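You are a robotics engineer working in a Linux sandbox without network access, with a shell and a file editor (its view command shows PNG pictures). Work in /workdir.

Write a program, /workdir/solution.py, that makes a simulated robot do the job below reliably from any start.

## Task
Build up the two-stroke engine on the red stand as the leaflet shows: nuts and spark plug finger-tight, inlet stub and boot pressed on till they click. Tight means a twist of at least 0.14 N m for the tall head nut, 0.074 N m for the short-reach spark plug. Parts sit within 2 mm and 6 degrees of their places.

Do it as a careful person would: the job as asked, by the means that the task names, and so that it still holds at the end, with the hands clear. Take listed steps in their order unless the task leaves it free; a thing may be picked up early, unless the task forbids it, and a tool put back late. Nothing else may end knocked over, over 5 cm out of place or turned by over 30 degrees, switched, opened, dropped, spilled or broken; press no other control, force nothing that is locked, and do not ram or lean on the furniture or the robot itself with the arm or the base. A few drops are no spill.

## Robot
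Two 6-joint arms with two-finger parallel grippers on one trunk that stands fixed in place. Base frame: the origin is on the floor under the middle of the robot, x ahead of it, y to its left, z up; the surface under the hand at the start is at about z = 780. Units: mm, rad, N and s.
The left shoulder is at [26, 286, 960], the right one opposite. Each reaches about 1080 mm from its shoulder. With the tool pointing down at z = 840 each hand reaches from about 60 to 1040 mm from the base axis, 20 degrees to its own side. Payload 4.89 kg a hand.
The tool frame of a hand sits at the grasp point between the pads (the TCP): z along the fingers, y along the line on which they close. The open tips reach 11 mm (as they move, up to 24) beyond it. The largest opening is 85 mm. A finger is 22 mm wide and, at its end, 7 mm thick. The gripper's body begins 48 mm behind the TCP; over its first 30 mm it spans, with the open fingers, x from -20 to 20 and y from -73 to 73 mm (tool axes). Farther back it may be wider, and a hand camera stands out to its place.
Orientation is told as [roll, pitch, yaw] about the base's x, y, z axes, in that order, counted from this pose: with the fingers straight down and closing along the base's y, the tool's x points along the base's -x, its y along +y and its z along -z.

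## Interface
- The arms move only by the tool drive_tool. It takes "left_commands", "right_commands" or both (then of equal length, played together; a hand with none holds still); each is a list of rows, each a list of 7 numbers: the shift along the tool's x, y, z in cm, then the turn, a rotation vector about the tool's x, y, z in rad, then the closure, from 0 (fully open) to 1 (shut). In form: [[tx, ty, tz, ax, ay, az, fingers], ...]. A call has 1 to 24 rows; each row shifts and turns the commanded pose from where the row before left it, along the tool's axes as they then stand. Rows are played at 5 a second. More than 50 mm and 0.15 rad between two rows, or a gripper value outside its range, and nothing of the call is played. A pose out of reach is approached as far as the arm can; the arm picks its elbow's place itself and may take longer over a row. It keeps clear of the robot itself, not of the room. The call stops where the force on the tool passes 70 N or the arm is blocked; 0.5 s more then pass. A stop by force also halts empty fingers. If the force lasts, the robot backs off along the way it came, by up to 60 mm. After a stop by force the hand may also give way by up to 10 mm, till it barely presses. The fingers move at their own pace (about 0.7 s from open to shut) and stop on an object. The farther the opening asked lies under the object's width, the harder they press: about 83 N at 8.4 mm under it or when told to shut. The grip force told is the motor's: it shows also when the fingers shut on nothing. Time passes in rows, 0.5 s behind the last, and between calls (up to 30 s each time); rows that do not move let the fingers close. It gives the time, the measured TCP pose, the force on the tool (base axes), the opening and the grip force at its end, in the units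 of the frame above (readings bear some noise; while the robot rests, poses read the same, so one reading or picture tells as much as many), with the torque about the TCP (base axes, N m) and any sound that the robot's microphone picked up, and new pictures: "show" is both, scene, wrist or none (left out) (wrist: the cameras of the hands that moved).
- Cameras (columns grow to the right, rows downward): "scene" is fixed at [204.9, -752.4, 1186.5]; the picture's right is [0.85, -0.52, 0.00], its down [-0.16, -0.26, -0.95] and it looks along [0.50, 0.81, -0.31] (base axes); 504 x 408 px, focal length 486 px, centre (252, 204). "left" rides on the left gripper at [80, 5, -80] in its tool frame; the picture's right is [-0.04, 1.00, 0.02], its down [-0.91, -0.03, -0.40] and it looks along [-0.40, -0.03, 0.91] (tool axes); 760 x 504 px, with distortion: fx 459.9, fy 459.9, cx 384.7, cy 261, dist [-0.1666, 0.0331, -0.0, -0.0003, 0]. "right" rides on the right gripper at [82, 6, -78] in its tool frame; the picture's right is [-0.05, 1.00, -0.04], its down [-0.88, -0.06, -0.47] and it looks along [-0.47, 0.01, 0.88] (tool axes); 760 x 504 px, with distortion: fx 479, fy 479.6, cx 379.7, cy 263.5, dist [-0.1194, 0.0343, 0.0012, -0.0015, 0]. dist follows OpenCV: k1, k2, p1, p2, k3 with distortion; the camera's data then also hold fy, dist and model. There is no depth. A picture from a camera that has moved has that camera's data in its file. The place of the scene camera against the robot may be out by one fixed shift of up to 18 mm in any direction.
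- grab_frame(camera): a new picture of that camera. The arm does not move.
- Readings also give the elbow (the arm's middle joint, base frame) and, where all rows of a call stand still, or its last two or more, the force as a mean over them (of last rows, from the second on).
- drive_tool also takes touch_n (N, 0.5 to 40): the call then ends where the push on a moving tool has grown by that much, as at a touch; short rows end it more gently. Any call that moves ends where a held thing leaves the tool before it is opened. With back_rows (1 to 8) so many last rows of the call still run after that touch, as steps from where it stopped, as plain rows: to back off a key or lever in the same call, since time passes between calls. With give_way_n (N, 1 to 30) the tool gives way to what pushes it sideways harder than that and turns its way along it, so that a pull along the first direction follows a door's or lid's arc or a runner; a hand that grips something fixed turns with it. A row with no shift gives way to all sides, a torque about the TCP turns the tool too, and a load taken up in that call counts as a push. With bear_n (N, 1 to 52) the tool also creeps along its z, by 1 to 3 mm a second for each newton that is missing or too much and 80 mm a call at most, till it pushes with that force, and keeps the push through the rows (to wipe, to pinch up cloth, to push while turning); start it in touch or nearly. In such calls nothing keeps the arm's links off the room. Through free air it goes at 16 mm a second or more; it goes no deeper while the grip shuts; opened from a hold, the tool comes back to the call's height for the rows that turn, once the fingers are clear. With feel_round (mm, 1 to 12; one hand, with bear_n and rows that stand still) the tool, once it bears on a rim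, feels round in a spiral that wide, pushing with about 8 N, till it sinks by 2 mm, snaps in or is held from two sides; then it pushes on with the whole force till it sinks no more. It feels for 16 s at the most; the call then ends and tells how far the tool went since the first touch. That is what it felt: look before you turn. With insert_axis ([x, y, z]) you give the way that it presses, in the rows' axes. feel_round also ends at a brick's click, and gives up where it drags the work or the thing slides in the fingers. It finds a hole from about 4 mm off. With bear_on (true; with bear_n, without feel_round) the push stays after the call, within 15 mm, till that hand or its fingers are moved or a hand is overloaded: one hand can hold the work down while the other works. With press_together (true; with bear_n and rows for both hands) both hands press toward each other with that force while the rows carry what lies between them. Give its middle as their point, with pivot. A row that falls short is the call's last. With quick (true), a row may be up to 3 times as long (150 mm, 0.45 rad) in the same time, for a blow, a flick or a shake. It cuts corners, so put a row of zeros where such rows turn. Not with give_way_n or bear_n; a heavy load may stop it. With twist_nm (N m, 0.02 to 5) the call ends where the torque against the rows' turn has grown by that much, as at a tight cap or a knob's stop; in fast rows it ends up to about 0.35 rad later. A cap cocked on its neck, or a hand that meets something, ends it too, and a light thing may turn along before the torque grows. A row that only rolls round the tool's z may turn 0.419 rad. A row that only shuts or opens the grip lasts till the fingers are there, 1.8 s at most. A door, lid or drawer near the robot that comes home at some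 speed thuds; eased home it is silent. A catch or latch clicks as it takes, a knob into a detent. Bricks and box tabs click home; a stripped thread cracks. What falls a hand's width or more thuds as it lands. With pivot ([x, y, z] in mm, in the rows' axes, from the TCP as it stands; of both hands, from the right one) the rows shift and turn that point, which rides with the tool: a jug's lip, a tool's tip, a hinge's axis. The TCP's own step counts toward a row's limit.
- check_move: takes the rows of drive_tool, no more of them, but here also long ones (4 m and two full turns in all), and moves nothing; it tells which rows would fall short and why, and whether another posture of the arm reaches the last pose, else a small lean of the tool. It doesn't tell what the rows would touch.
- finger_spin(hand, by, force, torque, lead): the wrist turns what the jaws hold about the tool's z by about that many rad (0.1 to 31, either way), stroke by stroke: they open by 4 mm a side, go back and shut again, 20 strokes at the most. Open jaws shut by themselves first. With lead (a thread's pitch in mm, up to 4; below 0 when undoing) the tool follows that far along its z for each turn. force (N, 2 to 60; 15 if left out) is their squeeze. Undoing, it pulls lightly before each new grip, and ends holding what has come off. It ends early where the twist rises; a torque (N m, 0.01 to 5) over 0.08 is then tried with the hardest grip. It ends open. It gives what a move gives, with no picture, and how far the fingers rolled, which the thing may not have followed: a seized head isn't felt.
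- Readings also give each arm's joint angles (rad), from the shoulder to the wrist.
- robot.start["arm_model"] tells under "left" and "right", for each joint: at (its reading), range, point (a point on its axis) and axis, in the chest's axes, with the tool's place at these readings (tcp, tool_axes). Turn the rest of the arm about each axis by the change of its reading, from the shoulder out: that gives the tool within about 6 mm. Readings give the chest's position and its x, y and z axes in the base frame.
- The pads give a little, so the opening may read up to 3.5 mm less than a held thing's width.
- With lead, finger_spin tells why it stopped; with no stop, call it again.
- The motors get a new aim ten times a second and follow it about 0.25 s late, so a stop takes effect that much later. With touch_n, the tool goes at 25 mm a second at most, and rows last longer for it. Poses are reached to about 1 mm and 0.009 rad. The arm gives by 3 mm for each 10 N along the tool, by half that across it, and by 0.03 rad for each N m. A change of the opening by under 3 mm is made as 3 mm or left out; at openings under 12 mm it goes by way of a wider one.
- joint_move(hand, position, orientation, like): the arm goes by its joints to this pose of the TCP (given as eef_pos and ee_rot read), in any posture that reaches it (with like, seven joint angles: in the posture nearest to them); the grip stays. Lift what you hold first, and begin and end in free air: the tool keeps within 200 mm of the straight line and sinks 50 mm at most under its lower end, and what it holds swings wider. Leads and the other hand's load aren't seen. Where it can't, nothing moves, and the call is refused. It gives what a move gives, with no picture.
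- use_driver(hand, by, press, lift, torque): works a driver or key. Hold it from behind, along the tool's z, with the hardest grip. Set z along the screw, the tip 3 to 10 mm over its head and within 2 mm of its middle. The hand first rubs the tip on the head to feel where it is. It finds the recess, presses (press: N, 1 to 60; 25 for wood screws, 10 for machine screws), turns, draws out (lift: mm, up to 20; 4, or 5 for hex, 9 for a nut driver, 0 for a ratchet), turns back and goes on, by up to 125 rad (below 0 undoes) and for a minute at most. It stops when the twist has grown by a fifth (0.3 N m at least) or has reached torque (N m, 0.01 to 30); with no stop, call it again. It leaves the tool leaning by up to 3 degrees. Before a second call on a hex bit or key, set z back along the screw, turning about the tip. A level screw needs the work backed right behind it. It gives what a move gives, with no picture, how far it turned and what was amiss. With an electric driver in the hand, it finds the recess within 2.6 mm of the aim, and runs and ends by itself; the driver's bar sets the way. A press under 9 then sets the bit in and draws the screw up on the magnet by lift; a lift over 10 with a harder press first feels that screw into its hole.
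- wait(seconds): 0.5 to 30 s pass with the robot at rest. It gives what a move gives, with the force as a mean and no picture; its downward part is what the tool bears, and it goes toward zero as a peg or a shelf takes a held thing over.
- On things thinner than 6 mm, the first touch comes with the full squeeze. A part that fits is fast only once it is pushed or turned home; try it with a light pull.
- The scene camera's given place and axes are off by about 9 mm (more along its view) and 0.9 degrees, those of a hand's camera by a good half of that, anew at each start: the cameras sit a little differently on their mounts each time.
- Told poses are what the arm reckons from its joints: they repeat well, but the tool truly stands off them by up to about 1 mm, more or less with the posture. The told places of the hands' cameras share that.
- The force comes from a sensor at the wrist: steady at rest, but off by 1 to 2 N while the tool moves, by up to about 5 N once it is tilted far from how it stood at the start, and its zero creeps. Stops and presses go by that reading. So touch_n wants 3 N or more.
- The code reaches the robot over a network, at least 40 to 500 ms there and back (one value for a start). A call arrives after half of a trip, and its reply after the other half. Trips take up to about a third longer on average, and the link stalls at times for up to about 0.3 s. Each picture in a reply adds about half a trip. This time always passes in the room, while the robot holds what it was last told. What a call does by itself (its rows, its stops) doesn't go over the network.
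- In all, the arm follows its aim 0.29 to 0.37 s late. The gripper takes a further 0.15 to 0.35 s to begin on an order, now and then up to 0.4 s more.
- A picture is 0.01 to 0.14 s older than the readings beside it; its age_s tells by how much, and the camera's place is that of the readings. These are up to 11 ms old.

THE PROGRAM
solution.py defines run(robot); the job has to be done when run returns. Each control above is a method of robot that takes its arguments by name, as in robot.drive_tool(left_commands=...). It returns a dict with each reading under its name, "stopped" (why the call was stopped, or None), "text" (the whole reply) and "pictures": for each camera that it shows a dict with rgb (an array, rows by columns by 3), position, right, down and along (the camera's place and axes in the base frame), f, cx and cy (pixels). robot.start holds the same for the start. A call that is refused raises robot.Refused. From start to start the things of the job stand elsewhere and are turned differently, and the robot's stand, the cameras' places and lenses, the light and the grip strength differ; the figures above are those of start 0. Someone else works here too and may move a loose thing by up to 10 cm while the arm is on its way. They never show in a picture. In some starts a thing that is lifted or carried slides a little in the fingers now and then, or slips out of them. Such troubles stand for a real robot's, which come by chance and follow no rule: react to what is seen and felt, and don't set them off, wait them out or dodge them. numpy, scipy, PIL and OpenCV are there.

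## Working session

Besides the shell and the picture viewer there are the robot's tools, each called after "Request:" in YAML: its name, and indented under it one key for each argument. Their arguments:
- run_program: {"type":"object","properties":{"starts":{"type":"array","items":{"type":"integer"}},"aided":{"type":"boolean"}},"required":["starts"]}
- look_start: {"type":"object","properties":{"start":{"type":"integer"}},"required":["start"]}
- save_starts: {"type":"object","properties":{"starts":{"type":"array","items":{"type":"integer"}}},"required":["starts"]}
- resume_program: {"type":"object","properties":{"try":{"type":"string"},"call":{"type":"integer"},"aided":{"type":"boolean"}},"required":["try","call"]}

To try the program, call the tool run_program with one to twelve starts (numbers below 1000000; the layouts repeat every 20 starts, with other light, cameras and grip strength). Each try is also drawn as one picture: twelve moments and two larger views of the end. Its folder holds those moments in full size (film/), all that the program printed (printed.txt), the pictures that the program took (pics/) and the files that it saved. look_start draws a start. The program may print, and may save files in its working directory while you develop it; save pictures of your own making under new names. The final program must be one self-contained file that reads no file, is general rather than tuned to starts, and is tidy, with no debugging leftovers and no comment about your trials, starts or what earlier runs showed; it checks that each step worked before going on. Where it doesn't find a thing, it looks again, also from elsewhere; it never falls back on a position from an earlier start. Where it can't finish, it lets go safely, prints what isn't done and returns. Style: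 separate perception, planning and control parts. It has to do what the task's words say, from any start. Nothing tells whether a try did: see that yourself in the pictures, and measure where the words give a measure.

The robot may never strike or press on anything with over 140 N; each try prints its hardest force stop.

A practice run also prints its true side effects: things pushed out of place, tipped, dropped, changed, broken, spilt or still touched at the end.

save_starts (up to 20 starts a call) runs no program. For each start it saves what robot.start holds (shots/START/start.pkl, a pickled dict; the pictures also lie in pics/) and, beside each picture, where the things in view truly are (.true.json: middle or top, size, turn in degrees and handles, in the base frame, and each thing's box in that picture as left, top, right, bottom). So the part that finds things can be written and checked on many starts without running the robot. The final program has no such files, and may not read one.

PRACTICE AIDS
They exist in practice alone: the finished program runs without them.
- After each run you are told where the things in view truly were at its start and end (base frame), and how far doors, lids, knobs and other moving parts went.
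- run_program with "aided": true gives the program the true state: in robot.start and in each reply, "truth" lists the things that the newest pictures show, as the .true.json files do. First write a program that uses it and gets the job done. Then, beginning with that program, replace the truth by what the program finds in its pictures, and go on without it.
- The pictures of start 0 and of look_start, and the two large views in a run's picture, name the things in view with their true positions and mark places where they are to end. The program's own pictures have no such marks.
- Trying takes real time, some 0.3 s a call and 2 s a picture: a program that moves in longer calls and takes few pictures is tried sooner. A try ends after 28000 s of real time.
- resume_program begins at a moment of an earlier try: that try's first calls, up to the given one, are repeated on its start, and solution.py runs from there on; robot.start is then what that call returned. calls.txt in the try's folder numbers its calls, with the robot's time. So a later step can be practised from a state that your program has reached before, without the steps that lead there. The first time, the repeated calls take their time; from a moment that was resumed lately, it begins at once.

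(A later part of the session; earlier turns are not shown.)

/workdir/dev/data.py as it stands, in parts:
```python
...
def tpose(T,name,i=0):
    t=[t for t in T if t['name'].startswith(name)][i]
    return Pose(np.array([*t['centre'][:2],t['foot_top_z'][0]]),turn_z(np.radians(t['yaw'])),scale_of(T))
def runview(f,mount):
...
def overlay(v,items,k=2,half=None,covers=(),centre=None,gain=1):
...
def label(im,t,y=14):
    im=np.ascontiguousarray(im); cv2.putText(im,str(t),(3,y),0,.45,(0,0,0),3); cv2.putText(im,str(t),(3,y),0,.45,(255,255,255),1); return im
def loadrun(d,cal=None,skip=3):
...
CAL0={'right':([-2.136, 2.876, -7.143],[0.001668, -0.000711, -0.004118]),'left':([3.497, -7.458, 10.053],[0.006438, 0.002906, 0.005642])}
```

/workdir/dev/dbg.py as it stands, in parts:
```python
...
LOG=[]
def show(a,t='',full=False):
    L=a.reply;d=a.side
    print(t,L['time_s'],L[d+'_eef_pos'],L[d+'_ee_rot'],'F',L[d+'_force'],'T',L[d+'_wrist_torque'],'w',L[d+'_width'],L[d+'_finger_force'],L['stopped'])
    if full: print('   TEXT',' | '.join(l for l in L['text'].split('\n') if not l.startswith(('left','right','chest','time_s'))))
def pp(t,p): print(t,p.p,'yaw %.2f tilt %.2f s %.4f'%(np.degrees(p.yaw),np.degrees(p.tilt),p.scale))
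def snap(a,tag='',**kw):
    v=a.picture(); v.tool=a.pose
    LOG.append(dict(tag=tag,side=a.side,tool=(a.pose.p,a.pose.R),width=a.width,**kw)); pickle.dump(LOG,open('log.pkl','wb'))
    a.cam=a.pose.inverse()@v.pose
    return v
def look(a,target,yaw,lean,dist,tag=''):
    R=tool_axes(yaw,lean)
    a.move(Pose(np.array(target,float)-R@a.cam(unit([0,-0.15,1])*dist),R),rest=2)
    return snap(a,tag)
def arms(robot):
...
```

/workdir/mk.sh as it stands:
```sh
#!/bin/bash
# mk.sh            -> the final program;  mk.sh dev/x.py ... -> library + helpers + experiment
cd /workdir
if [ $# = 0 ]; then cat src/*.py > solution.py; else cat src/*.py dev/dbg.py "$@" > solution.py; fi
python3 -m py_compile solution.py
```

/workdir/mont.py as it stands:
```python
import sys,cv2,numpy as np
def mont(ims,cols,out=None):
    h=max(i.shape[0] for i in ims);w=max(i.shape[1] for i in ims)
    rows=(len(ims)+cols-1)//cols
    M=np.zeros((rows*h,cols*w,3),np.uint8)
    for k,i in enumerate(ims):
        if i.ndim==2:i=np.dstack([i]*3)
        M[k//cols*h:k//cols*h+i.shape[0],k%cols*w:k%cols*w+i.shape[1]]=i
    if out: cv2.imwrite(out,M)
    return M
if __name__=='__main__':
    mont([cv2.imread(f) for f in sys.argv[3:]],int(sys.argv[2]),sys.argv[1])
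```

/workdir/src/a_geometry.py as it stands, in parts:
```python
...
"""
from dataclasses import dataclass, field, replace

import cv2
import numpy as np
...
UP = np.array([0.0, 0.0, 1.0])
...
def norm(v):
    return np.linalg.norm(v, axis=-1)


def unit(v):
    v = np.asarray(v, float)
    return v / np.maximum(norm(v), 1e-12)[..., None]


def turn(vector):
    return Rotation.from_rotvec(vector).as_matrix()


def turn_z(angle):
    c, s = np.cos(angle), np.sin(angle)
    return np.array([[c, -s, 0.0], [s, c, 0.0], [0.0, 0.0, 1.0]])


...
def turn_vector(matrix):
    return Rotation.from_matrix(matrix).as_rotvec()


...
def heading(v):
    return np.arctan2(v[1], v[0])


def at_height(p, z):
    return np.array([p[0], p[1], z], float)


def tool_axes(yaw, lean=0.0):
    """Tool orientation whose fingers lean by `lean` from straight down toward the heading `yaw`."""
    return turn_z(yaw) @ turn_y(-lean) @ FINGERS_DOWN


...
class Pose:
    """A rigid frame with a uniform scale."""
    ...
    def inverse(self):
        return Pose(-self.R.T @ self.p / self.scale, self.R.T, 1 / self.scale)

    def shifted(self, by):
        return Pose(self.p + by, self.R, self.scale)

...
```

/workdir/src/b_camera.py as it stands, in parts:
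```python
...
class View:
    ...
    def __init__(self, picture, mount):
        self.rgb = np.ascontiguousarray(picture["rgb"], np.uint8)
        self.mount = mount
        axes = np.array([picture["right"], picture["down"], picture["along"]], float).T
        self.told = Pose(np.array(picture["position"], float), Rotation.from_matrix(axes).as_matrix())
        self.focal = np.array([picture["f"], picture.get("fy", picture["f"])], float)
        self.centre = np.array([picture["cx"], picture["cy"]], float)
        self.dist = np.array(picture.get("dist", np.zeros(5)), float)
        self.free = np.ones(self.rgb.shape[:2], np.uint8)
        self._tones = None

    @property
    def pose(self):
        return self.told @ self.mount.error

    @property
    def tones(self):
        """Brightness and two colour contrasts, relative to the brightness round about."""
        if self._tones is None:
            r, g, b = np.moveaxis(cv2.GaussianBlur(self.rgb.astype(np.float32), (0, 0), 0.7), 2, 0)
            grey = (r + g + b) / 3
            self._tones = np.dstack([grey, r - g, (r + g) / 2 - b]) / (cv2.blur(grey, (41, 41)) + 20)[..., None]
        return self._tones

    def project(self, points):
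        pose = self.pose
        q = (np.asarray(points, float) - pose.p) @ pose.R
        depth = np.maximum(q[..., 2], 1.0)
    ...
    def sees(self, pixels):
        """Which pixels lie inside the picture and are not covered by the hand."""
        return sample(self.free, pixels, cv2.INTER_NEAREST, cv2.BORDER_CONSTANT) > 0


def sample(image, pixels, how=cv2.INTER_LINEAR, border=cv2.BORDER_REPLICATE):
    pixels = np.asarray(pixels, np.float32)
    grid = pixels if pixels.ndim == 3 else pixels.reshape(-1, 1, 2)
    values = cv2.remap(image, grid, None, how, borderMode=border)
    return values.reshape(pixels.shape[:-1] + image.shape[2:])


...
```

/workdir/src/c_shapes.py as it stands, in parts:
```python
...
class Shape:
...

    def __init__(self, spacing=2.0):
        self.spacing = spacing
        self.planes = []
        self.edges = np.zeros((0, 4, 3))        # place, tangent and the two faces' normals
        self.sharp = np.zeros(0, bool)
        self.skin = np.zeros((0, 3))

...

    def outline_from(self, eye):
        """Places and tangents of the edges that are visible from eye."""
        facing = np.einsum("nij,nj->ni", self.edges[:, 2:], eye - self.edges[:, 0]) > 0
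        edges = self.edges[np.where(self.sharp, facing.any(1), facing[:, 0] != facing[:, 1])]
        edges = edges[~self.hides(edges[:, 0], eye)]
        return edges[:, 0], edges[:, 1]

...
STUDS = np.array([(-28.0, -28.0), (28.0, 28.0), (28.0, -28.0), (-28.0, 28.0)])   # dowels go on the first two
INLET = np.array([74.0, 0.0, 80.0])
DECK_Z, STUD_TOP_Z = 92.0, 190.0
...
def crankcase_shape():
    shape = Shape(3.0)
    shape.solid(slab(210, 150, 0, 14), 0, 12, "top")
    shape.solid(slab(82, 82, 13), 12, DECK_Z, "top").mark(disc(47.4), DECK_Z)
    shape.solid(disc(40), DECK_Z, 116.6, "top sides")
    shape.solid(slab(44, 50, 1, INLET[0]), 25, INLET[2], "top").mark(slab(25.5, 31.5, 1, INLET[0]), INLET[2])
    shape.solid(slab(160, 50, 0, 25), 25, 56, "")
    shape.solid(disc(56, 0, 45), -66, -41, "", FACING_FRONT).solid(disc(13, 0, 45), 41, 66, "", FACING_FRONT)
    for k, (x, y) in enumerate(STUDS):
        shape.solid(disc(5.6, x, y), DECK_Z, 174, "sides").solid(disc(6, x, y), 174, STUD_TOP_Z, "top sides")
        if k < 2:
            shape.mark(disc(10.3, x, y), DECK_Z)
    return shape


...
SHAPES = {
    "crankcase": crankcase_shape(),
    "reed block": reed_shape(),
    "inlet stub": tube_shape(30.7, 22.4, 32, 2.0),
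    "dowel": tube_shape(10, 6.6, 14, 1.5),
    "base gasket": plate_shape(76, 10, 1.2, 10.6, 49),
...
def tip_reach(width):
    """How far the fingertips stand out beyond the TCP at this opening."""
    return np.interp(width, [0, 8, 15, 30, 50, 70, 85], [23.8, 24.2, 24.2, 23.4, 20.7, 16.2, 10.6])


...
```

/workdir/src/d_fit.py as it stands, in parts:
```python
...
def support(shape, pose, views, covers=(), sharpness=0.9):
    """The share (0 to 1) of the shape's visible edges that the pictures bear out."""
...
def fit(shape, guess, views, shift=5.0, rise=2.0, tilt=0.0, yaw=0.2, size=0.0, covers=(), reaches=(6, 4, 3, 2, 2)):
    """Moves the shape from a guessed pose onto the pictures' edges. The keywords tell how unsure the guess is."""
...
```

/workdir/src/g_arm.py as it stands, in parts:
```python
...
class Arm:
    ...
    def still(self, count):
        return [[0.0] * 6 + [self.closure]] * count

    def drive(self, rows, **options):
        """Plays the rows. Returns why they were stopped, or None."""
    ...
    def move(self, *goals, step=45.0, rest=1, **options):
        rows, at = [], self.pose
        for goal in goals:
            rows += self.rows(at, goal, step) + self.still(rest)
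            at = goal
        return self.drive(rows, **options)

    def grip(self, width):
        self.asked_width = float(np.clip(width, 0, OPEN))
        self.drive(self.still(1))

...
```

View /workdir/v/a.png

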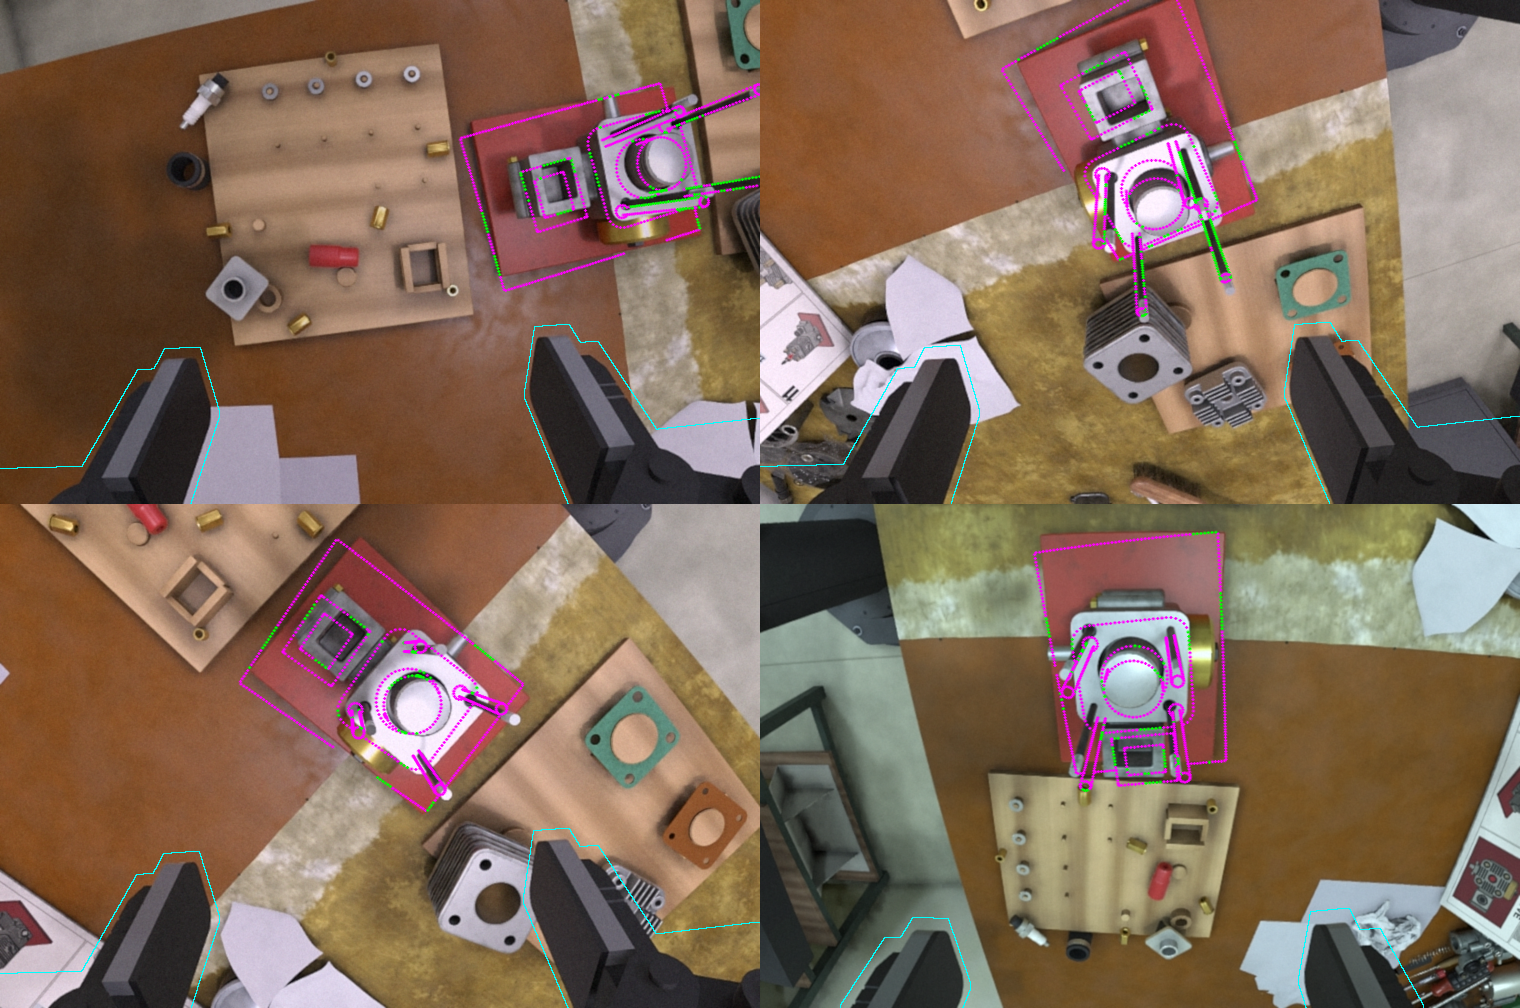

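```bash
cd /workdir && python3 - <<'E'
import re
p='src/c_shapes.py'; s=open(p).read()
s=s.replace('''    def outline_from(self, eye):
        """Places and tangents of the edges that are visible from eye."""
        facing = np.einsum("nij,nj->ni", self.edges[:, 2:], eye - self.edges[:, 0]) > 0
        edges = self.edges[np.where(self.sharp, facing.any(1), facing[:, 0] != facing[:, 1])]
''','''    def outline_from(self, eye, most=2000):
        """Places and tangents of the edges that are visible from eye."""
        facing = np.einsum("nij,nj->ni", self.edges[:, 2:], eye - self.edges[:, 0]) > 0
        edges = self.edges[np.where(self.sharp, facing.any(1), facing[:, 0] != facing[:, 1])]
        edges = edges[np.linspace(0, len(edges) - 1, min(most, len(edges))).round().astype(int)]
''')
open(p,'w').write(s)
p='src/b_camera.py'; s=open(p).read()
s=s.replace('''        self._tones = None

''','''        self._grains = {}

''').replace('''    @property
    def tones(self):
        """Brightness and two colour contrasts, relative to the brightness round about."""
        if self._tones is None:
            r, g, b = np.moveaxis(cv2.GaussianBlur(self.rgb.astype(np.float32), (0, 0), 0.7), 2, 0)
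            grey = (r + g + b) / 3
            self._tones = np.dstack([grey, r - g, (r + g) / 2 - b]) / (cv2.blur(grey, (41, 41)) + 20)[..., None]
        return self._tones
''','''    @cached_property
    def tones(self):
        """Brightness and two colour contrasts, relative to the brightness round about."""
        r, g, b = np.moveaxis(cv2.GaussianBlur(self.rgb.astype(np.float32), (0, 0), 0.7), 2, 0)
        grey = (r + g + b) / 3
        return np.dstack([grey, r - g, (r + g) / 2 - b]) / (cv2.blur(grey, (41, 41)) + 20)[..., None]

    @cached_property
    def edges(self):
        """Thin edges, as the cosine and sine of twice their normal's angle, times how clear they are."""
        dx, dy = (cv2.Sobel(self.tones, cv2.CV_32F, *order, scale=0.125) for order in ((1, 0), (0, 1)))
        doubled = np.sum((dx + 1j * dy) ** 2, 2)
        power, angle = np.abs(doubled), np.angle(doubled) / 2
        pixels = np.dstack(np.meshgrid(np.arange(dx.shape[1]), np.arange(dx.shape[0])))
        normal = np.dstack([np.cos(angle), np.sin(angle)])
        crest = (power >= sample(power, pixels + normal)) & (power > sample(power, pixels - normal))
        doubled *= crest * self.free / (power + 0.05 ** 2)
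        return np.dstack([doubled.real, doubled.imag])

    def grain(self, blur):
        """The edges, smeared over so many pixels."""
        if blur not in self._grains:
            smeared = cv2.GaussianBlur(self.edges, (0, 0), blur) * (2.5 * blur)
            self._grains = {blur: smeared / np.maximum(norm(smeared), 1)[..., None]}
        return self._grains[blur]
''')
open(p,'w').write(s)
p='src/a_geometry.py'; s=open(p).read()
s=s.replace("from dataclasses import dataclass, field, replace\n","from dataclasses import dataclass, field, replace\nfrom functools import cached_property\n")
open(p,'w').write(s)
E
cat > src/e_search.py <<'E'
# =====================================================================================
# Perception: finding things
# =====================================================================================

def grid(low, high, step, levels):
    xs, ys = (np.arange(a, b + step / 2, step) for a, b in zip(low[:2], high[:2]))
    return np.stack(np.meshgrid(xs, ys, levels), -1).reshape(-1, 3)


def sweep(shape, stances, places, views, step, count):
    """Tries every stance at every place, and returns the best few poses, no two of them close together."""
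    scores = np.zeros((len(places), len(stances)))
    seen = np.full(len(places), 0.7)
    tiles = np.unique((places[:, :2] - places[:, :2].min(0)) // 130, axis=0, return_inverse=True)[1].ravel()
    for view in views:
        grain = view.grain(round(max(1.0, 0.6 * step * view.focal[0] / norm(places.mean(0) - view.pose.p)), 1))
        inside = view.sees(view.project(places))
        seen += inside
        for tile in np.unique(tiles[inside]):
            members = np.flatnonzero(inside & (tiles == tile))
            middle = places[members].mean(0)
            for k, stance in enumerate(stances):
                points, tangents = shape.outline_from(stance.inverse()(view.pose.p - middle), shape.detail)
                points, ahead = stance(points), stance(points + tangents)
                angles = 2 * heading((view.project(middle + ahead) - view.project(middle + points)).T)
                found = sample(grain, view.project(places[members, None] + points))
                scores[members, k] -= (found[..., 0] @ np.cos(angles) + found[..., 1] @ np.sin(angles)) / len(points)
    best, rating = scores.argmax(1), scores.max(1) / seen
    poses = []
    while len(poses) < count and rating.max() > 0:
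        k = rating.argmax()
        poses.append(stances[best[k]].shifted(places[k]))
        poses[-1].rating = rating[k]
        rating[norm(places - places[k]) < 2.5 * step] = 0
    return poses


E
sed -i 's/def __init__(self, spacing=2.0):/def __init__(self, spacing=2.0, detail=50):/; s/        self.spacing = spacing/        self.spacing, self.detail = spacing, detail/; s/shape = Shape(3.0)/shape = Shape(3.0, 130)/' src/c_shapes.py
cat > dev/t3.py <<'E'
from data import *
V=loadrun('008_start0',CAL0)
sh=SHAPES['crankcase']
for views,E in ((V[:5],V[5:8]),(V[8:13],V[13:])):
    t=time.time()
    st=[Pose(np.zeros(3),turn_z(a),1.0) for a in np.arange(0,6.28,0.14)]
    C=sweep(sh,st,grid((400,-150),(820,200),9,[780]),views,9,6); print(time.time()-t)
    for c in C:
        f=fit(sh,c,views,size=0.05,reaches=(12,9,6,4,3,2)); print(c.p,round(c.rating,2),f.p,np.degrees(f.yaw).round(2),round(f.scale,4),round(support(sh,f,views),2))
    f=fit(sh,C[0],views,size=0.05,reaches=(12,9,6,4,3,2))
    f=fit(sh,f,E,size=0.05);print(f.p,np.degrees(f.yaw).round(2),round(f.scale,4),round(support(sh,f,E),2),time.time()-t)
E
cd dev && python3 t3.py
```

```text
4.0938942432403564
[634.  30. 780.] 0.43 [636.05  33.77 780.21] -81.79 0.944 0.81
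[490. 156. 780.] 0.29 [485.64 159.26 776.29] 102.23 1.0348 0.19
[472. 201. 780.] 0.28 [470.5  200.35 780.3 ] 5.6 0.996 0.57
[472. 174. 780.] 0.27 [476.27 180.27 784.35] -162.24 0.9704 0.23
[499. 201. 780.] 0.25 [497.87 200.88 781.23] 5.63 0.9755 0.56
[472. 138. 780.] 0.24 [473.02 141.71 782.01] -3.05 0.9865 0.12
[636.26  33.43 779.99] -81.81 0.9465 0.74 5.10273551940918
3.9329686164855957
[634.  30. 780.] 0.39 [636.68  32.68 779.85] -81.89 0.9459 0.76
[643. -24. 780.] 0.28 [644.19 -19.8  779.41] 98.15 0.9468 0.32
[643. -51. 780.] 0.26 [647.09 -45.65 776.91] -81.97 0.9558 0.28
[643.   3. 780.] 0.25 [640.49   6.11 779.38] 98.11 0.9463 0.35
[ 643. -141.  780.] 0.24 [ 641.64 -139.99  783.93] 1.19 0.9684 0.16
[634.  57. 780.] 0.21 [633.07  57.89 779.56] -81.88 0.9471 0.25
[636.5   32.97 780.17] -81.95 0.9449 0.74 5.050791263580322
```

```bash
cd /workdir && cat > dev/x0.py <<'E'
CAL0={'right':([-2.136, 2.876, -7.143],[0.001668, -0.000711, -0.004118]),'left':([3.497, -7.458, 10.053],[0.006438, 0.002906, 0.005642])}
S=0.945
ENG={'right':Pose(np.array([636.26,33.43,780.]),turn_z(np.radians(-81.81)),S),'left':Pose(np.array([636.5,32.97,780.1]),turn_z(np.radians(-81.95)),S)}
def setup(robot):
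    L,R=arms(robot)
    for a in (L,R):
        p,r=CAL0[a.side]; a.mount.error=Pose(np.array(p),turn(r)); a.cam=a.cam@a.mount.error
    return L,R
def P(x,y,z,yaw=0): return Pose(np.array([x,y,z],float),turn_z(np.radians(yaw)),S)
def travel(a,goal,z=1060):
    p=a.pose
    a.move(Pose(at_height(p.p,max(z,p.p[2])),p.R),Pose(at_height(goal.p,max(z,goal.p[2])),goal.R),goal)
def settle(a,goal,n=3):
    for k in range(n):
        e=goal.p-a.pose.p
        if norm(e[:2])<0.35: break
        a.move(goal,rest=0)
    print('  settle',k,goal.p-a.pose.p,turn_vector(goal.R@a.pose.R.T)*1000)
def locate(a,name,g,yaw,dist=210):
    R=tool_axes(yaw,-0.75); c=g([0,0,10])
    travel(a,Pose(c-R@a.cam(unit([0,-0.15,1])*dist),R))
    V=[look(a,c,yaw,l,dist,'loc '+name) for l in (-0.75,0.0)]
    f=fit(SHAPES[name],g,V,tilt=0.02,reaches=(9,6,4,3,2,2)); pp('located '+name,f); print('   support',support(SHAPES[name],f,V))
    return f
def inhand(a,name,held,tag='held'):
    a.drive(a.still(1))
    v=snap(a,tag+' '+name); g=a.pose@held
    f=fit(SHAPES[name],g,[v],shift=1.5,rise=0.3,tilt=0.01,yaw=0.05,reaches=(9,6,4,3,2,2))
    LOG[-1]['fit']=(name,f.p,f.R,f.scale); pickle.dump(LOG,open('log.pkl','wb'))
    h=a.pose.inverse()@f; print('  in hand',held.p,'->',h.p,np.degrees(turn_vector(h.R@held.R.T)),support(SHAPES[name],f,[v]))
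    return h
def pick(a,name,f,yaw,at,w,open_w,squeeze=3,z=1060):
    goal=Pose(f(at)+UP*tip_reach(w),tool_axes(yaw))
    a.asked_width=min(open_w,85)
    a.move(goal.shifted(UP*50)); a.move(goal.shifted(UP*6),step=15); settle(a,goal.shifted(UP*6))
    a.move(goal,step=3,touch_n=5); show(a,'down')
    a.grip(w-squeeze); show(a,'grip',1)
    held=a.pose.inverse()@f
    a.move(Pose(at_height(a.pose.p,z),a.pose.R),step=25); show(a,'up')
    return inhand(a,name,held)
def put(a,name,held,seat,entry,depth,feel=8):
    """entry: height above the seat at which the part meets the rim"""
    goal=seat.shifted(UP*(entry+4))@held.inverse()
    travel(a,goal.shifted(UP*15)); a.move(goal,step=8); settle(a,goal)
    held=inhand(a,name,held,'over')
    a.move(a.pose.shifted(-UP*(4+depth)),step=1.5,touch_n=4,rest=0); show(a,'touch',1)
    h=lambda:(a.pose@held).p-seat.p
    print('  off seat',h())
    if h()[2]>entry-2:
        a.drive(a.still(3),bear_n=feel,feel_round=3); show(a,'feel',1); print('  off seat',h())
    return held,h
E
cat > dev/x2.py <<'E'
def run(robot):
    L,R=setup(robot); E=ENG['right']
    L.move(Pose(np.array([450,380,1100.]),tool_axes(0)))
    # reed
    f=locate(R,'reed block',P(718,-296,788.5,49),0)
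    held=pick(R,'reed block',f,f.yaw-np.pi/2,[0,0,30.5],20.5,36)
    seat=E@Pose(INLET-[0,0,25.],turn_z(np.pi))
    held,h=put(R,'reed block',held,seat,22,26)
    R.grip(32); snap(R,'released'); R.move(R.pose.shifted(UP*50),step=20); v=snap(R,'after')
    pp('reed seat',seat); reed=fit(SHAPES['reed block'],seat,[v],rise=.5); pp('reed is',reed)
    # stub
    f=locate(R,'inlet stub',P(614,-338,780),0)
    held=pick(R,'inlet stub',f,0,[0,0,12],29,45,4)
    seat=Pose(E(INLET+[0,0,4]),f.R@turn_z(0.14),S)
    held,h=put(R,'inlet stub',held,seat,10.4,12)
    R.grip(20); show(R,'squeeze')
    for n in (15,30,50):
        R.drive(R.still(8),bear_n=n); show(R,'bear %d'%n,1); print('  off seat',h())
    R.grip(42); show(R,'open'); R.move(R.pose.shifted(UP*50),step=20); v=snap(R,'after')
    # dowels
    for k,(g,yaw) in enumerate(((P(523,-208,788.5),1.5),(P(731,-113,788.5),1.5))):
        f=locate(R,'dowel',g,yaw)
        held=pick(R,'dowel',f,yaw if k==0 else 0.8,[0,0,7],9.4,17)
        seat=Pose(E([*STUDS[k],DECK_Z-7]),turn_z(-1.36 if k==0 else -0.66),S)
        held,h=put(R,'dowel',held,seat,105*S,6)
        snap(R,'on')
        R.move(R.pose.shifted(-UP*55),step=8,touch_n=8); show(R,'slide',1); print('  off seat',h())
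        R.grip(20); show(R,'open',1); snap(R,'dropped')
        R.move(R.pose.shifted(UP*110),step=20); show(R,'up',1)
    look(R,E([0,0,95]),1.4,-0.2,260,'end'); look(R,E([0,0,95]),0.2,0.2,260,'end')
E
./mk.sh dev/x0.py dev/x2.py
```

```text
(no output)
```

Request:
run_program:
  starts: [0]
  aided: true

```text
start 0: the program ran to its end; ended at 150 s after 103 calls; force stops 0; side effects: none; picture: runs/009_start0/film.png
truly, at the start (base frame, mm): reed valve block middle [718.0, -296.0, 807.0], turned 49.0 degrees; green base gasket middle [505.0, 196.0, 805.0], turned -84.0 degrees; finned cylinder barrel middle [694.0, 203.0, 827.0], turned 115.0 degrees; copper head gasket middle [492.0, 323.0, 805.0], turned -73.0 degrees; cylinder head middle [610.0, 332.0, 812.0], turned -160.0 degrees; hollow dowel middle [523.0, -208.0, 795.0], turned -127.0 degrees; head washer middle [541.0, -138.0, 798.0], turned 108.0 degrees; hollow dowel middle [731.0, -113.0, 795.0], turned -176.0 degrees; head washer middle [544.0, -180.0, 798.0], turned 67.0 degrees; head washer middle [547.0, -222.0, 798.0], turned 98.0 degrees; head washer middle [549.0, -262.0, 798.0], turned 91.0 degrees; rubber inlet stub middle [614.0, -338.0, 795.0], turned 27.0 degrees; tall head nut middle [668.0, -314.0, 794.0], turned -6.0 degrees; tall head nut middle [607.0, -119.0, 795.0], turned -170.0 degrees; tall head nut middle [754.0, -249.0, 795.0], turned -152.0 degrees; tall head nut middle [665.0, -173.0, 795.0], turned -114.0 degrees
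truly, at the end (base frame, mm): reed valve block middle [647.0, -36.0, 851.0], turned 98.0 degrees; green base gasket middle [505.0, 196.0, 805.0], turned -84.0 degrees; finned cylinder barrel middle [694.0, 203.0, 827.0], turned 115.0 degrees; copper head gasket middle [492.0, 323.0, 805.0], turned -73.0 degrees; cylinder head middle [610.0, 332.0, 812.0], turned -160.0 degrees; hollow dowel middle [607.0, 56.0, 871.0], turned 155.0 degrees; head washer middle [538.0, -140.0, 798.0], turned 108.0 degrees; hollow dowel middle [666.0, 11.0, 869.0], turned 156.0 degrees; head washer middle [541.0, -182.0, 798.0], turned 68.0 degrees; head washer middle [545.0, -224.0, 798.0], turned 99.0 degrees; head washer middle [547.0, -264.0, 798.0], turned 91.0 degrees; rubber inlet stub middle [647.0, -36.0, 874.0], turned 35.0 degrees; tall head nut middle [665.0, -316.0, 794.0], turned -5.0 degrees; tall head nut middle [604.0, -121.0, 795.0], turned -169.0 degrees; tall head nut middle [751.0, -250.0, 795.0], turned -152.0 degrees; tall head nut middle [662.0, -175.0, 795.0], turned -114.0 degrees

   support 0.6955491208922969
  settle 2 [-0.33  0.2  -0.16] [-0.14 -1.99  1.  ]
down 92.1 [523.0, -207.2, 818.7] [-0.007, 0.005, 1.499] F [-0.6, 0.4, 0.2] T [-0.06, -0.09, 0.03] w 16.9 0.0 None
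grip 93.4 [523.0, -207.1, 818.8] [-0.007, 0.005, 1.499] F [-0.5, 0.2, -0.1] T [-0.03, -0.07, 0.03] w 9.1 25.1 None
   TEXT 
up 96.3 [523.6, -208.0, 1060.2] [-0.007, 0.005, 1.499] F [-0.7, 0.0, -0.6] T [0.01, -0.1, 0.02] w 9.1 24.4 None
  in hand [ 0.21 -0.18 30.48] -> [ 0.05 -0.03 30.48] [ 0.01 -0.05  0.  ] 0.6027023141699648
  settle 0 [-0.06  0.22 -0.37] [-3.11 -2.27 -1.37]
  in hand [ 0.05 -0.03 30.48] -> [-0.11  0.15 30.47] [-0.   -0.02  0.  ] 0.615321418148809
touch 105.8 [606.8, 55.9, 984.5] [-0.003, 0.007, 0.164] F [-0.5, 0.4, 0.5] T [-0.02, -0.13, 0.02] w 9.1 24.8 None
   TEXT 
  off seat [ 0.39  0.09 93.7 ]
slide 109.0 [607.1, 55.9, 929.0] [-0.005, 0.009, 0.164] F [-0.5, -0.2, 0.4] T [0.02, -0.07, 0.03] w 9.1 25.1 None
   TEXT 
  off seat [ 0.64  0.02 38.2 ]
open 110.3 [607.1, 55.9, 929.1] [-0.005, 0.009, 0.164] F [-0.2, -0.1, 0.5] T [0.02, -0.03, 0.03] w 19.5 0.0 None
   TEXT 
up 112.5 [606.4, 55.7, 1039.4] [-0.005, 0.009, 0.164] F [-0.5, 0.2, -0.4] T [-0.03, -0.07, 0.0] w 19.5 0.0 None
   TEXT 
located dowel [ 731.26 -113.56  788.24] yaw -3.03 tilt 0.02 s 0.9450
   support 0.6865169906279969
  settle 0 [ 0.06 -0.16  0.56] [-3.57  2.07 -1.  ]
down 124.6 [730.9, -113.6, 820.0] [0.001, -0.004, 0.801] F [-0.6, 0.2, 0.4] T [-0.03, -0.08, 0.04] w 16.4 0.0 None
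grip 126.0 [731.3, -113.4, 820.1] [-0.002, 0.003, 0.801] F [-0.3, -0.2, 2.9] T [0.03, -0.12, 0.03] w 9.6 49.6 None
   TEXT 
up 128.9 [730.8, -114.3, 1059.7] [0.0, 0.005, 0.801] F [-0.6, 0.0, -0.6] T [0.0, -0.08, 0.02] w 9.6 49.7 None
  in hand [ 0.05 -0.02 31.86] -> [ 0.79 -0.1  31.88] [-0. -0.  0.] 0.6238031677496904
  settle 0 [-0.14 -0.27  0.03] [ 0.89  7.39 -3.17]
  in hand [ 0.79 -0.1  31.88] -> [ 1.04 -0.11 31.89] [ 0.01 -0.01  0.  ] 0.5838179927895745
touch 137.3 [667.5, 11.8, 985.3] [-0.004, -0.004, 0.197] F [-0.4, 0.0, 0.3] T [-0.01, -0.07, 0.02] w 9.6 50.0 None
   TEXT 
  off seat [ 0.43  0.38 93.09]
slide 140.5 [667.5, 11.6, 930.8] [-0.004, -0.004, 0.197] F [-0.5, 0.1, 0.6] T [-0.01, -0.07, 0.02] w 9.6 49.8 None
   TEXT 
  off seat [ 0.43  0.18 38.59]
open 141.9 [667.5, 11.6, 930.8] [-0.004, -0.004, 0.197] F [-0.4, 0.1, 0.8] T [-0.02, -0.07, 0.02] w 20.0 0.0 None
   TEXT 
up 144.1 [667.9, 11.5, 1040.4] [-0.004, -0.004, 0.197] F [-0.3, -0.1, -0.1] T [0.02, -0.05, 0.0] w 20.0 0.0 None
   TEXT
```

```bash
cd /workdir && head -52 runs/009_start0/printed.txt | cut -c1-330; cat > dev/t3.py <<'E'
from data import *
V=loadrun(sys.argv[1],CAL0)
ims=[]
for v in V:
    if v.tag.startswith(('loc','init')): continue
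    it=[(v.e['fit'][0],Pose(*v.e['fit'][1:]))] if 'fit' in v.e else []
    c=v.tool([0,0,25]) if v.tag!='end' else v.pose(unit([0,-0.15,1])*260)
    ims.append(label(overlay(v,it,float(sys.argv[2]),150,centre=c,gain=1.3),v.tag))
mont(ims,5,'/workdir/v/a.png')
E
cd dev && python3 t3.py 009_start0 1.3
```

```text
located reed block [ 717.88 -296.28  788.12] yaw 48.92 tilt 0.81 s 0.9450
   support 0.7084313995288868
  settle 0 [-0.1   0.19 -0.56] [0.   0.   2.09]
down 13.6 [717.7, -296.6, 840.4] [-0.002, 0.0, -0.719] F [-0.1, 0.0, 0.4] T [0.0, -0.02, 0.02] w 36.4 0.1 None
grip 15.1 [717.7, -296.6, 840.5] [-0.002, 0.0, -0.719] F [-0.4, -0.3, 0.6] T [0.03, -0.05, 0.02] w 20.3 16.8 None
   TEXT 
up 17.8 [716.9, -296.2, 1060.2] [-0.002, 0.0, -0.719] F [0.0, 0.3, -0.7] T [-0.02, -0.01, 0.0] w 20.3 16.9 None
  in hand [ 0.07  0.46 52.38] -> [-0.1   0.36 52.28] [ 0.15 -0.15 -0.19] 0.6368500428018644
  settle 2 [-0.11  0.71  0.15] [ 4.34  1.31 -5.47]
  in hand [-0.1   0.36 52.28] -> [-0.02  0.39 52.16] [ 0.03 -0.23 -0.09] 0.6492093879936677
touch 32.0 [646.6, -35.5, 884.2] [-0.014, 0.007, 0.143] F [0.2, 0.7, 0.9] T [0.06, -0.1, 0.03] w 20.3 16.3 stopped in row 20 (right hand): the force on the tool changed by as much as was asked; the commanded pose now lies on the row's line, as far along as the tool got
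   TEXT stopped in row 20 (right hand): the force on the tool changed by as much as was asked; the commanded pose now lies on the row's line, as far along as the tool got
  off seat [ 0.09 -0.1   0.07]
reed seat [646.22 -35.79 831.98] yaw 98.19 tilt 0.00 s 0.9450
reed is [645.77 -36.11 832.29] yaw 98.24 tilt 0.00 s 0.9450
located inlet stub [ 614.03 -337.67  779.57] yaw -2.56 tilt 0.99 s 0.9450
   support 0.6834224414632161
  settle 2 [ 0.21 -0.46  0.16] [-4.  2. -2.]
down 49.7 [613.9, -338.6, 814.5] [0.004, -0.002, 0.002] F [-0.1, -0.2, 0.8] T [0.03, 0.0, 0.02] w 44.7 0.0 None
grip 51.0 [613.9, -338.5, 814.8] [-0.004, 0.004, 0.002] F [-0.2, 0.0, 1.2] T [-0.02, -0.01, 0.03] w 25.5 4.4 None
   TEXT 
up 54.0 [612.9, -339.7, 1059.8] [-0.004, 0.004, 0.002] F [-0.2, -0.4, -0.1] T [0.04, -0.03, 0.01] w 25.2 4.3 None
  in hand [-0.27  0.97 35.23] -> [-0.62  0.68 35.21] [-0.01  0.03 -0.01] 0.3951585471677449
  settle 0 [ 0.32  0.02 -0.61] [-2.23  4.8   3.72]
  in hand [-0.62  0.68 35.21] -> [-0.88  0.56 35.12] [-0.11 -0.11  0.03] 0.5114456248031266
touch 64.1 [645.8, -36.2, 895.2] [-0.003, -0.004, 0.138] F [-0.6, -0.2, 1.8] T [0.05, -0.11, 0.01] w 29.1 29.3 stopped in row 11 (right hand): the force on the tool changed by as much as was asked; the commanded pose now lies on the row's line, as far along as the tool got
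   TEXT stopped in row 11 (right hand): the force on the tool changed by as much as was asked; the commanded pose now lies on the row's line, as far along as the tool got
  off seat [0.53 0.18 0.7 ]
squeeze 65.2 [645.8, -36.2, 895.3] [-0.003, -0.004, 0.138] F [-0.5, -0.4, 1.1] T [0.06, -0.08, 0.02] w 29.1 78.9 None
bear 15 67.5 [645.8, -36.1, 893.9] [-0.003, -0.004, 0.138] F [-0.9, 0.8, 14.9] T [-0.04, 0.14, 0.01] w 29.1 79.3 None
   TEXT heard: snap
  off seat [ 0.53  0.28 -0.6 ]
bear 30 69.8 [645.9, -36.0, 893.9] [-0.003, -0.004, 0.138] F [-4.2, -0.9, 31.0] T [-0.1, 0.28, 0.02] w 29.1 79.3 None
   TEXT 
  off seat [ 0.63  0.38 -0.6 ]
bear 50 72.2 [646.1, -35.9, 893.9] [-0.003, -0.005, 0.138] F [-7.7, -3.0, 49.3] T [-0.16, 0.45, 0.02] w 29.1 78.8 None
   TEXT 
  off seat [ 0.86  0.48 -0.6 ]
open 74.4 [646.9, -36.0, 894.1] [-0.003, -0.002, 0.138] F [-0.8, 0.1, 0.1] T [-0.01, -0.12, 0.02] w 41.6 0.1 None
located dowel [ 523.37 -207.49  788.32] yaw -1.35 tilt 0.08 s 0.9450
   support 0.6955491208922969
  settle 2 [-0.33  0.2  -0.16] [-0.14 -1.99  1.  ]
down 92.1 [523.0, -207.2, 818.7] [-0.007, 0.005, 1.499] F [-0.6, 0.4, 0.2] T [-0.06, -0.09, 0.03] w 16.9 0.0 None
grip 93.4 [523.0, -207.1, 818.8] [-0.007, 0.005, 1.499] F [-0.5, 0.2, -0.1] T [-0.03, -0.07, 0.03] w 9.1 25.1 None
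   TEXT 
up 96.3 [523.6, -208.0, 1060.2] [-0.007, 0.005, 1.499] F [-0.7, 0.0, -0.6] T [0.01, -0.1, 0.02] w 9.1 24.4 None
  in hand [ 0.21 -0.18 30.48] -> [ 0.05 -0.03 30.48] [ 0.01 -0.05  0.  ] 0.6027023141699648
  settle 0 [-0.06  0.22 -0.37] [-3.11 -2.27 -1.37]
  in hand [ 0.05 -0.03 30.48] -> [-0.11  0.15 30.47] [-0.   -0.02  0.  ] 0.615321418148809
touch 105.8 [606.8, 55.9, 984.5] [-0.003, 0.007, 0.164] F [-0.5, 0.4, 0.5] T [-0.02, -0.13, 0.02] w 9.1 24.8 None
   TEXT 
  off seat [ 0.39  0.09 93.7 ]
```

View /workdir/v/a.png

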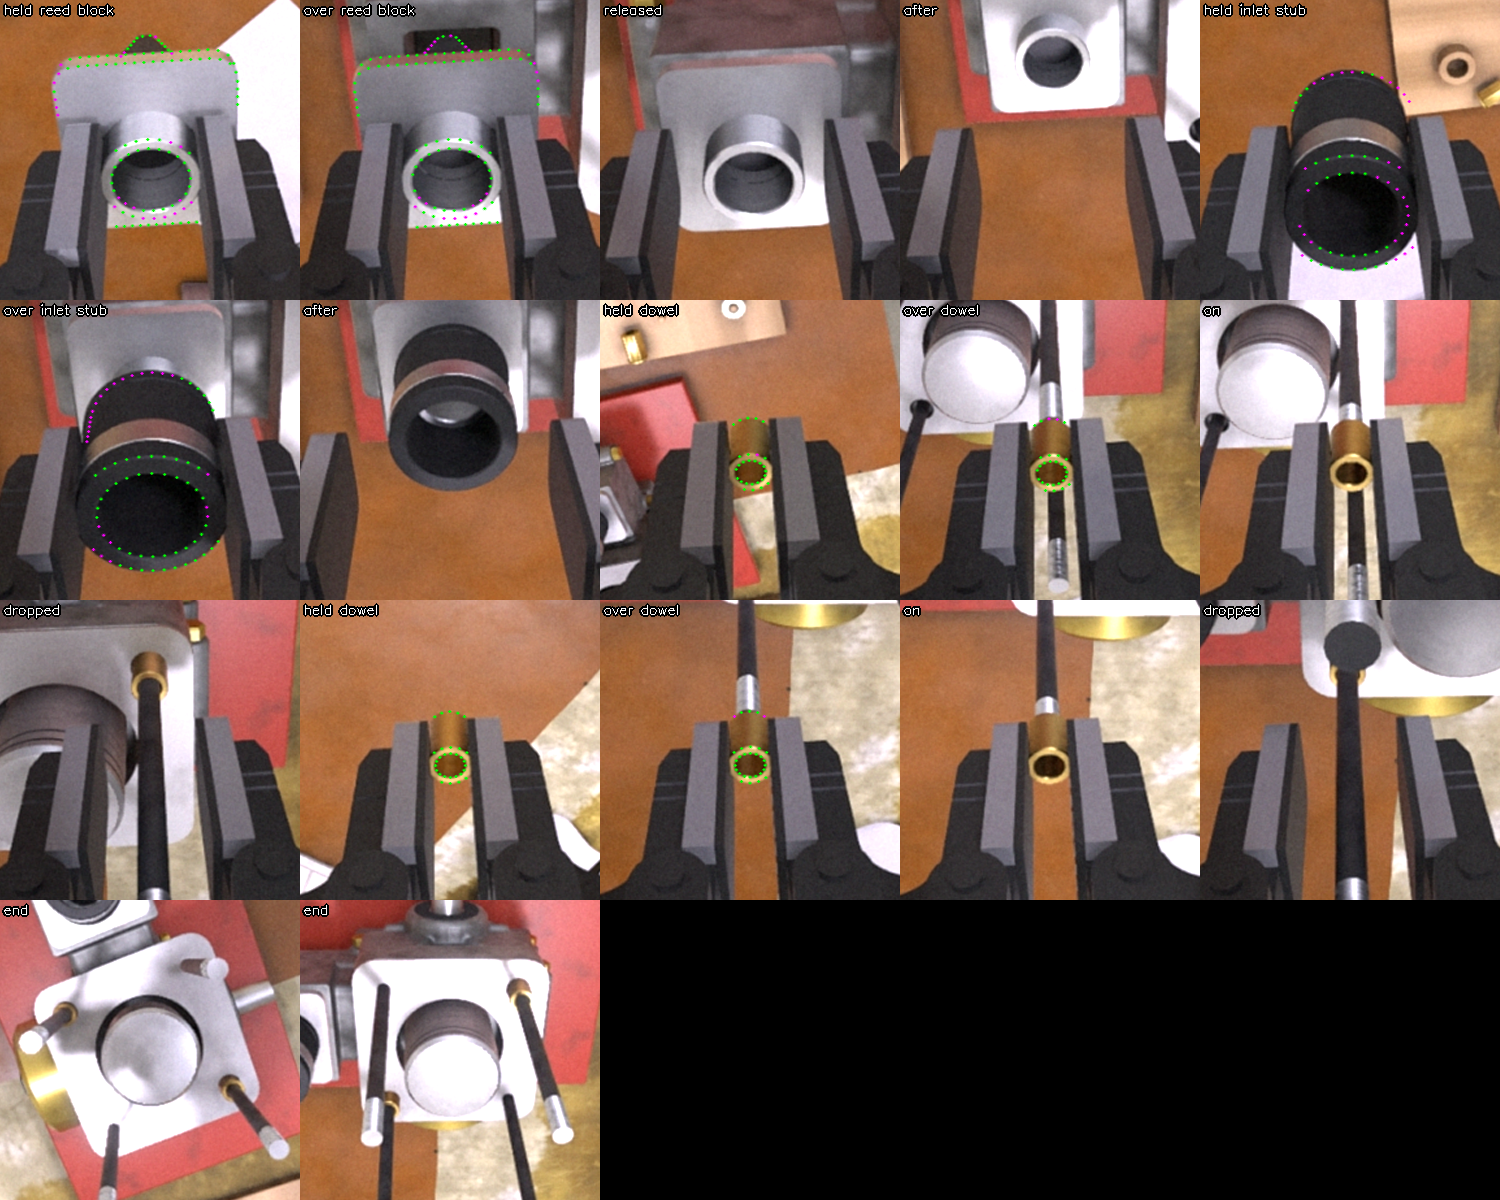

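```bash
cd /workdir
cat > dev/x2.py <<'E'
def tr(a,*names):
    for t in a.robot.grab_frame(camera=a.side).get('truth',[]):
        if t['name'].startswith(names): print('   TRUE',t['name'],t['centre'],t.get('yaw'),t.get('tilt'),t.get('foot_top_z'))
    LOG.append(dict(tag='truth',side=a.side,tool=(a.pose.p,a.pose.R),width=a.width)); pickle.dump(LOG,open('log.pkl','wb'))
def run(robot):
    L,R=setup(robot); E=ENG['right']
    R.grip(7); show(R,'w7')
    for k,lean in ((0,0.4),(1,-0.4)):
        A=tool_axes(0.14,lean); top=E([*STUDS[k],DECK_Z+14]); goal=Pose(top-A[:,2]*24.2,A)
        back=np.array([-np.sign(lean)*np.cos(0.14),-np.sign(lean)*np.sin(0.14),0])
        travel(R,goal.shifted(UP*100)); settle(R,goal.shifted(UP*100))
        R.move(goal.shifted(UP*4),step=5,touch_n=8); show(R,'near'); snap(R,'near')
        R.move(goal.shifted(-UP*10),step=1,touch_n=3,rest=0); show(R,'touch',1)
        for n in (8,20): R.drive(R.still(6),bear_n=n); show(R,'bear',1)
        R.move(goal.shifted(UP*110),step=15); tr(R,'hollow')
    travel(R,Pose(np.array([520,-330,1060.]),tool_axes(0)))
    E=ENG['left']
    f=locate(L,'base gasket',P(505,196,804,-84),0)
    held=pick(L,'base gasket',f,f.yaw+np.pi/2,[0,0,-3],76*S,85,2.5)
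    seat=E@Pose(np.array([0,0,DECK_Z]))
    held,h=put(L,'base gasket',held,seat,98*S,6)
    L.move(L.pose.shifted(-UP*(h()[2]-12)),step=5,touch_n=5); show(L,'slide',1); print('  off seat',h()); inhand(L,'base gasket',held,'low')
    L.move(L.pose.shifted(-UP*(h()[2])),step=1,touch_n=4); show(L,'slide',1); print('  off seat',h())
    L.grip(82); show(L,'open',1); snap(L,'released'); L.move(L.pose.shifted(UP*120),step=20); tr(L,'green','hollow')
    # barrel
    g=P(694,203,789.5,115); g.p=g([0,6.5,0])
    R_=tool_axes(0,-0.75); f=locate(L,'barrel',g,0,280)
    held=pick(L,'barrel',f,f.yaw,[0,31.1,55],21.8*S,36,9,1120)
    seat=E@Pose(np.array([0,0,DECK_Z+1.2-10]))
    held,h=put(L,'barrel',held,seat,96.8*S,6)
    for k in range(4):
        L.move(L.pose.shifted(-UP*(h()[2]+2)),step=4,touch_n=5); show(L,'slide',1); print('  off seat',h())
        if h()[2]<1: break
        L.drive(L.still(3),bear_n=10,feel_round=3); show(L,'feel',1); print('  off seat',h())
    snap(L,'seated'); L.grip(30); show(L,'open',1); L.move(L.pose.shifted(UP*80),step=20); tr(L,'green','hollow','finn')
    f=locate(L,'head gasket',P(492,323,804,-73),0)
    held=pick(L,'head gasket',f,f.yaw+np.pi/2,[0,0,-3],76*S,85,2.5)
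    seat=E@Pose(np.array([0,0,162.2]))
    held,h=put(L,'head gasket',held,seat,27.8*S,6)
    L.move(L.pose.shifted(-UP*(h()[2])),step=2,touch_n=4); show(L,'slide',1); print('  off seat',h())
    L.grip(82); show(L,'open',1); snap(L,'released'); L.move(L.pose.shifted(UP*80),step=20); tr(L,'copper')
    f=locate(L,'head',P(610,332,800,20),0)
    held=pick(L,'head',f,f.yaw,[0,30.8,13],21.6*S,32,9)
    seat=E@Pose(np.array([0,0,163]))
    held,h=put(L,'head',held,seat,27*S,6)
    L.move(L.pose.shifted(-UP*(h()[2]+3)),step=2,touch_n=5); show(L,'slide',1); print('  off seat',h())
    snap(L,'seated'); L.grip(29); show(L,'open',1); L.move(L.pose.shifted(UP*80),step=20); tr(L,'copper','cyl')
    look(L,E([0,0,150]),0,0.6,260,'end'); look(L,E([0,0,150]),-1,-0.2,260,'end')
E
./mk.sh dev/x0.py dev/x2.py
```

```text
(no output)
```

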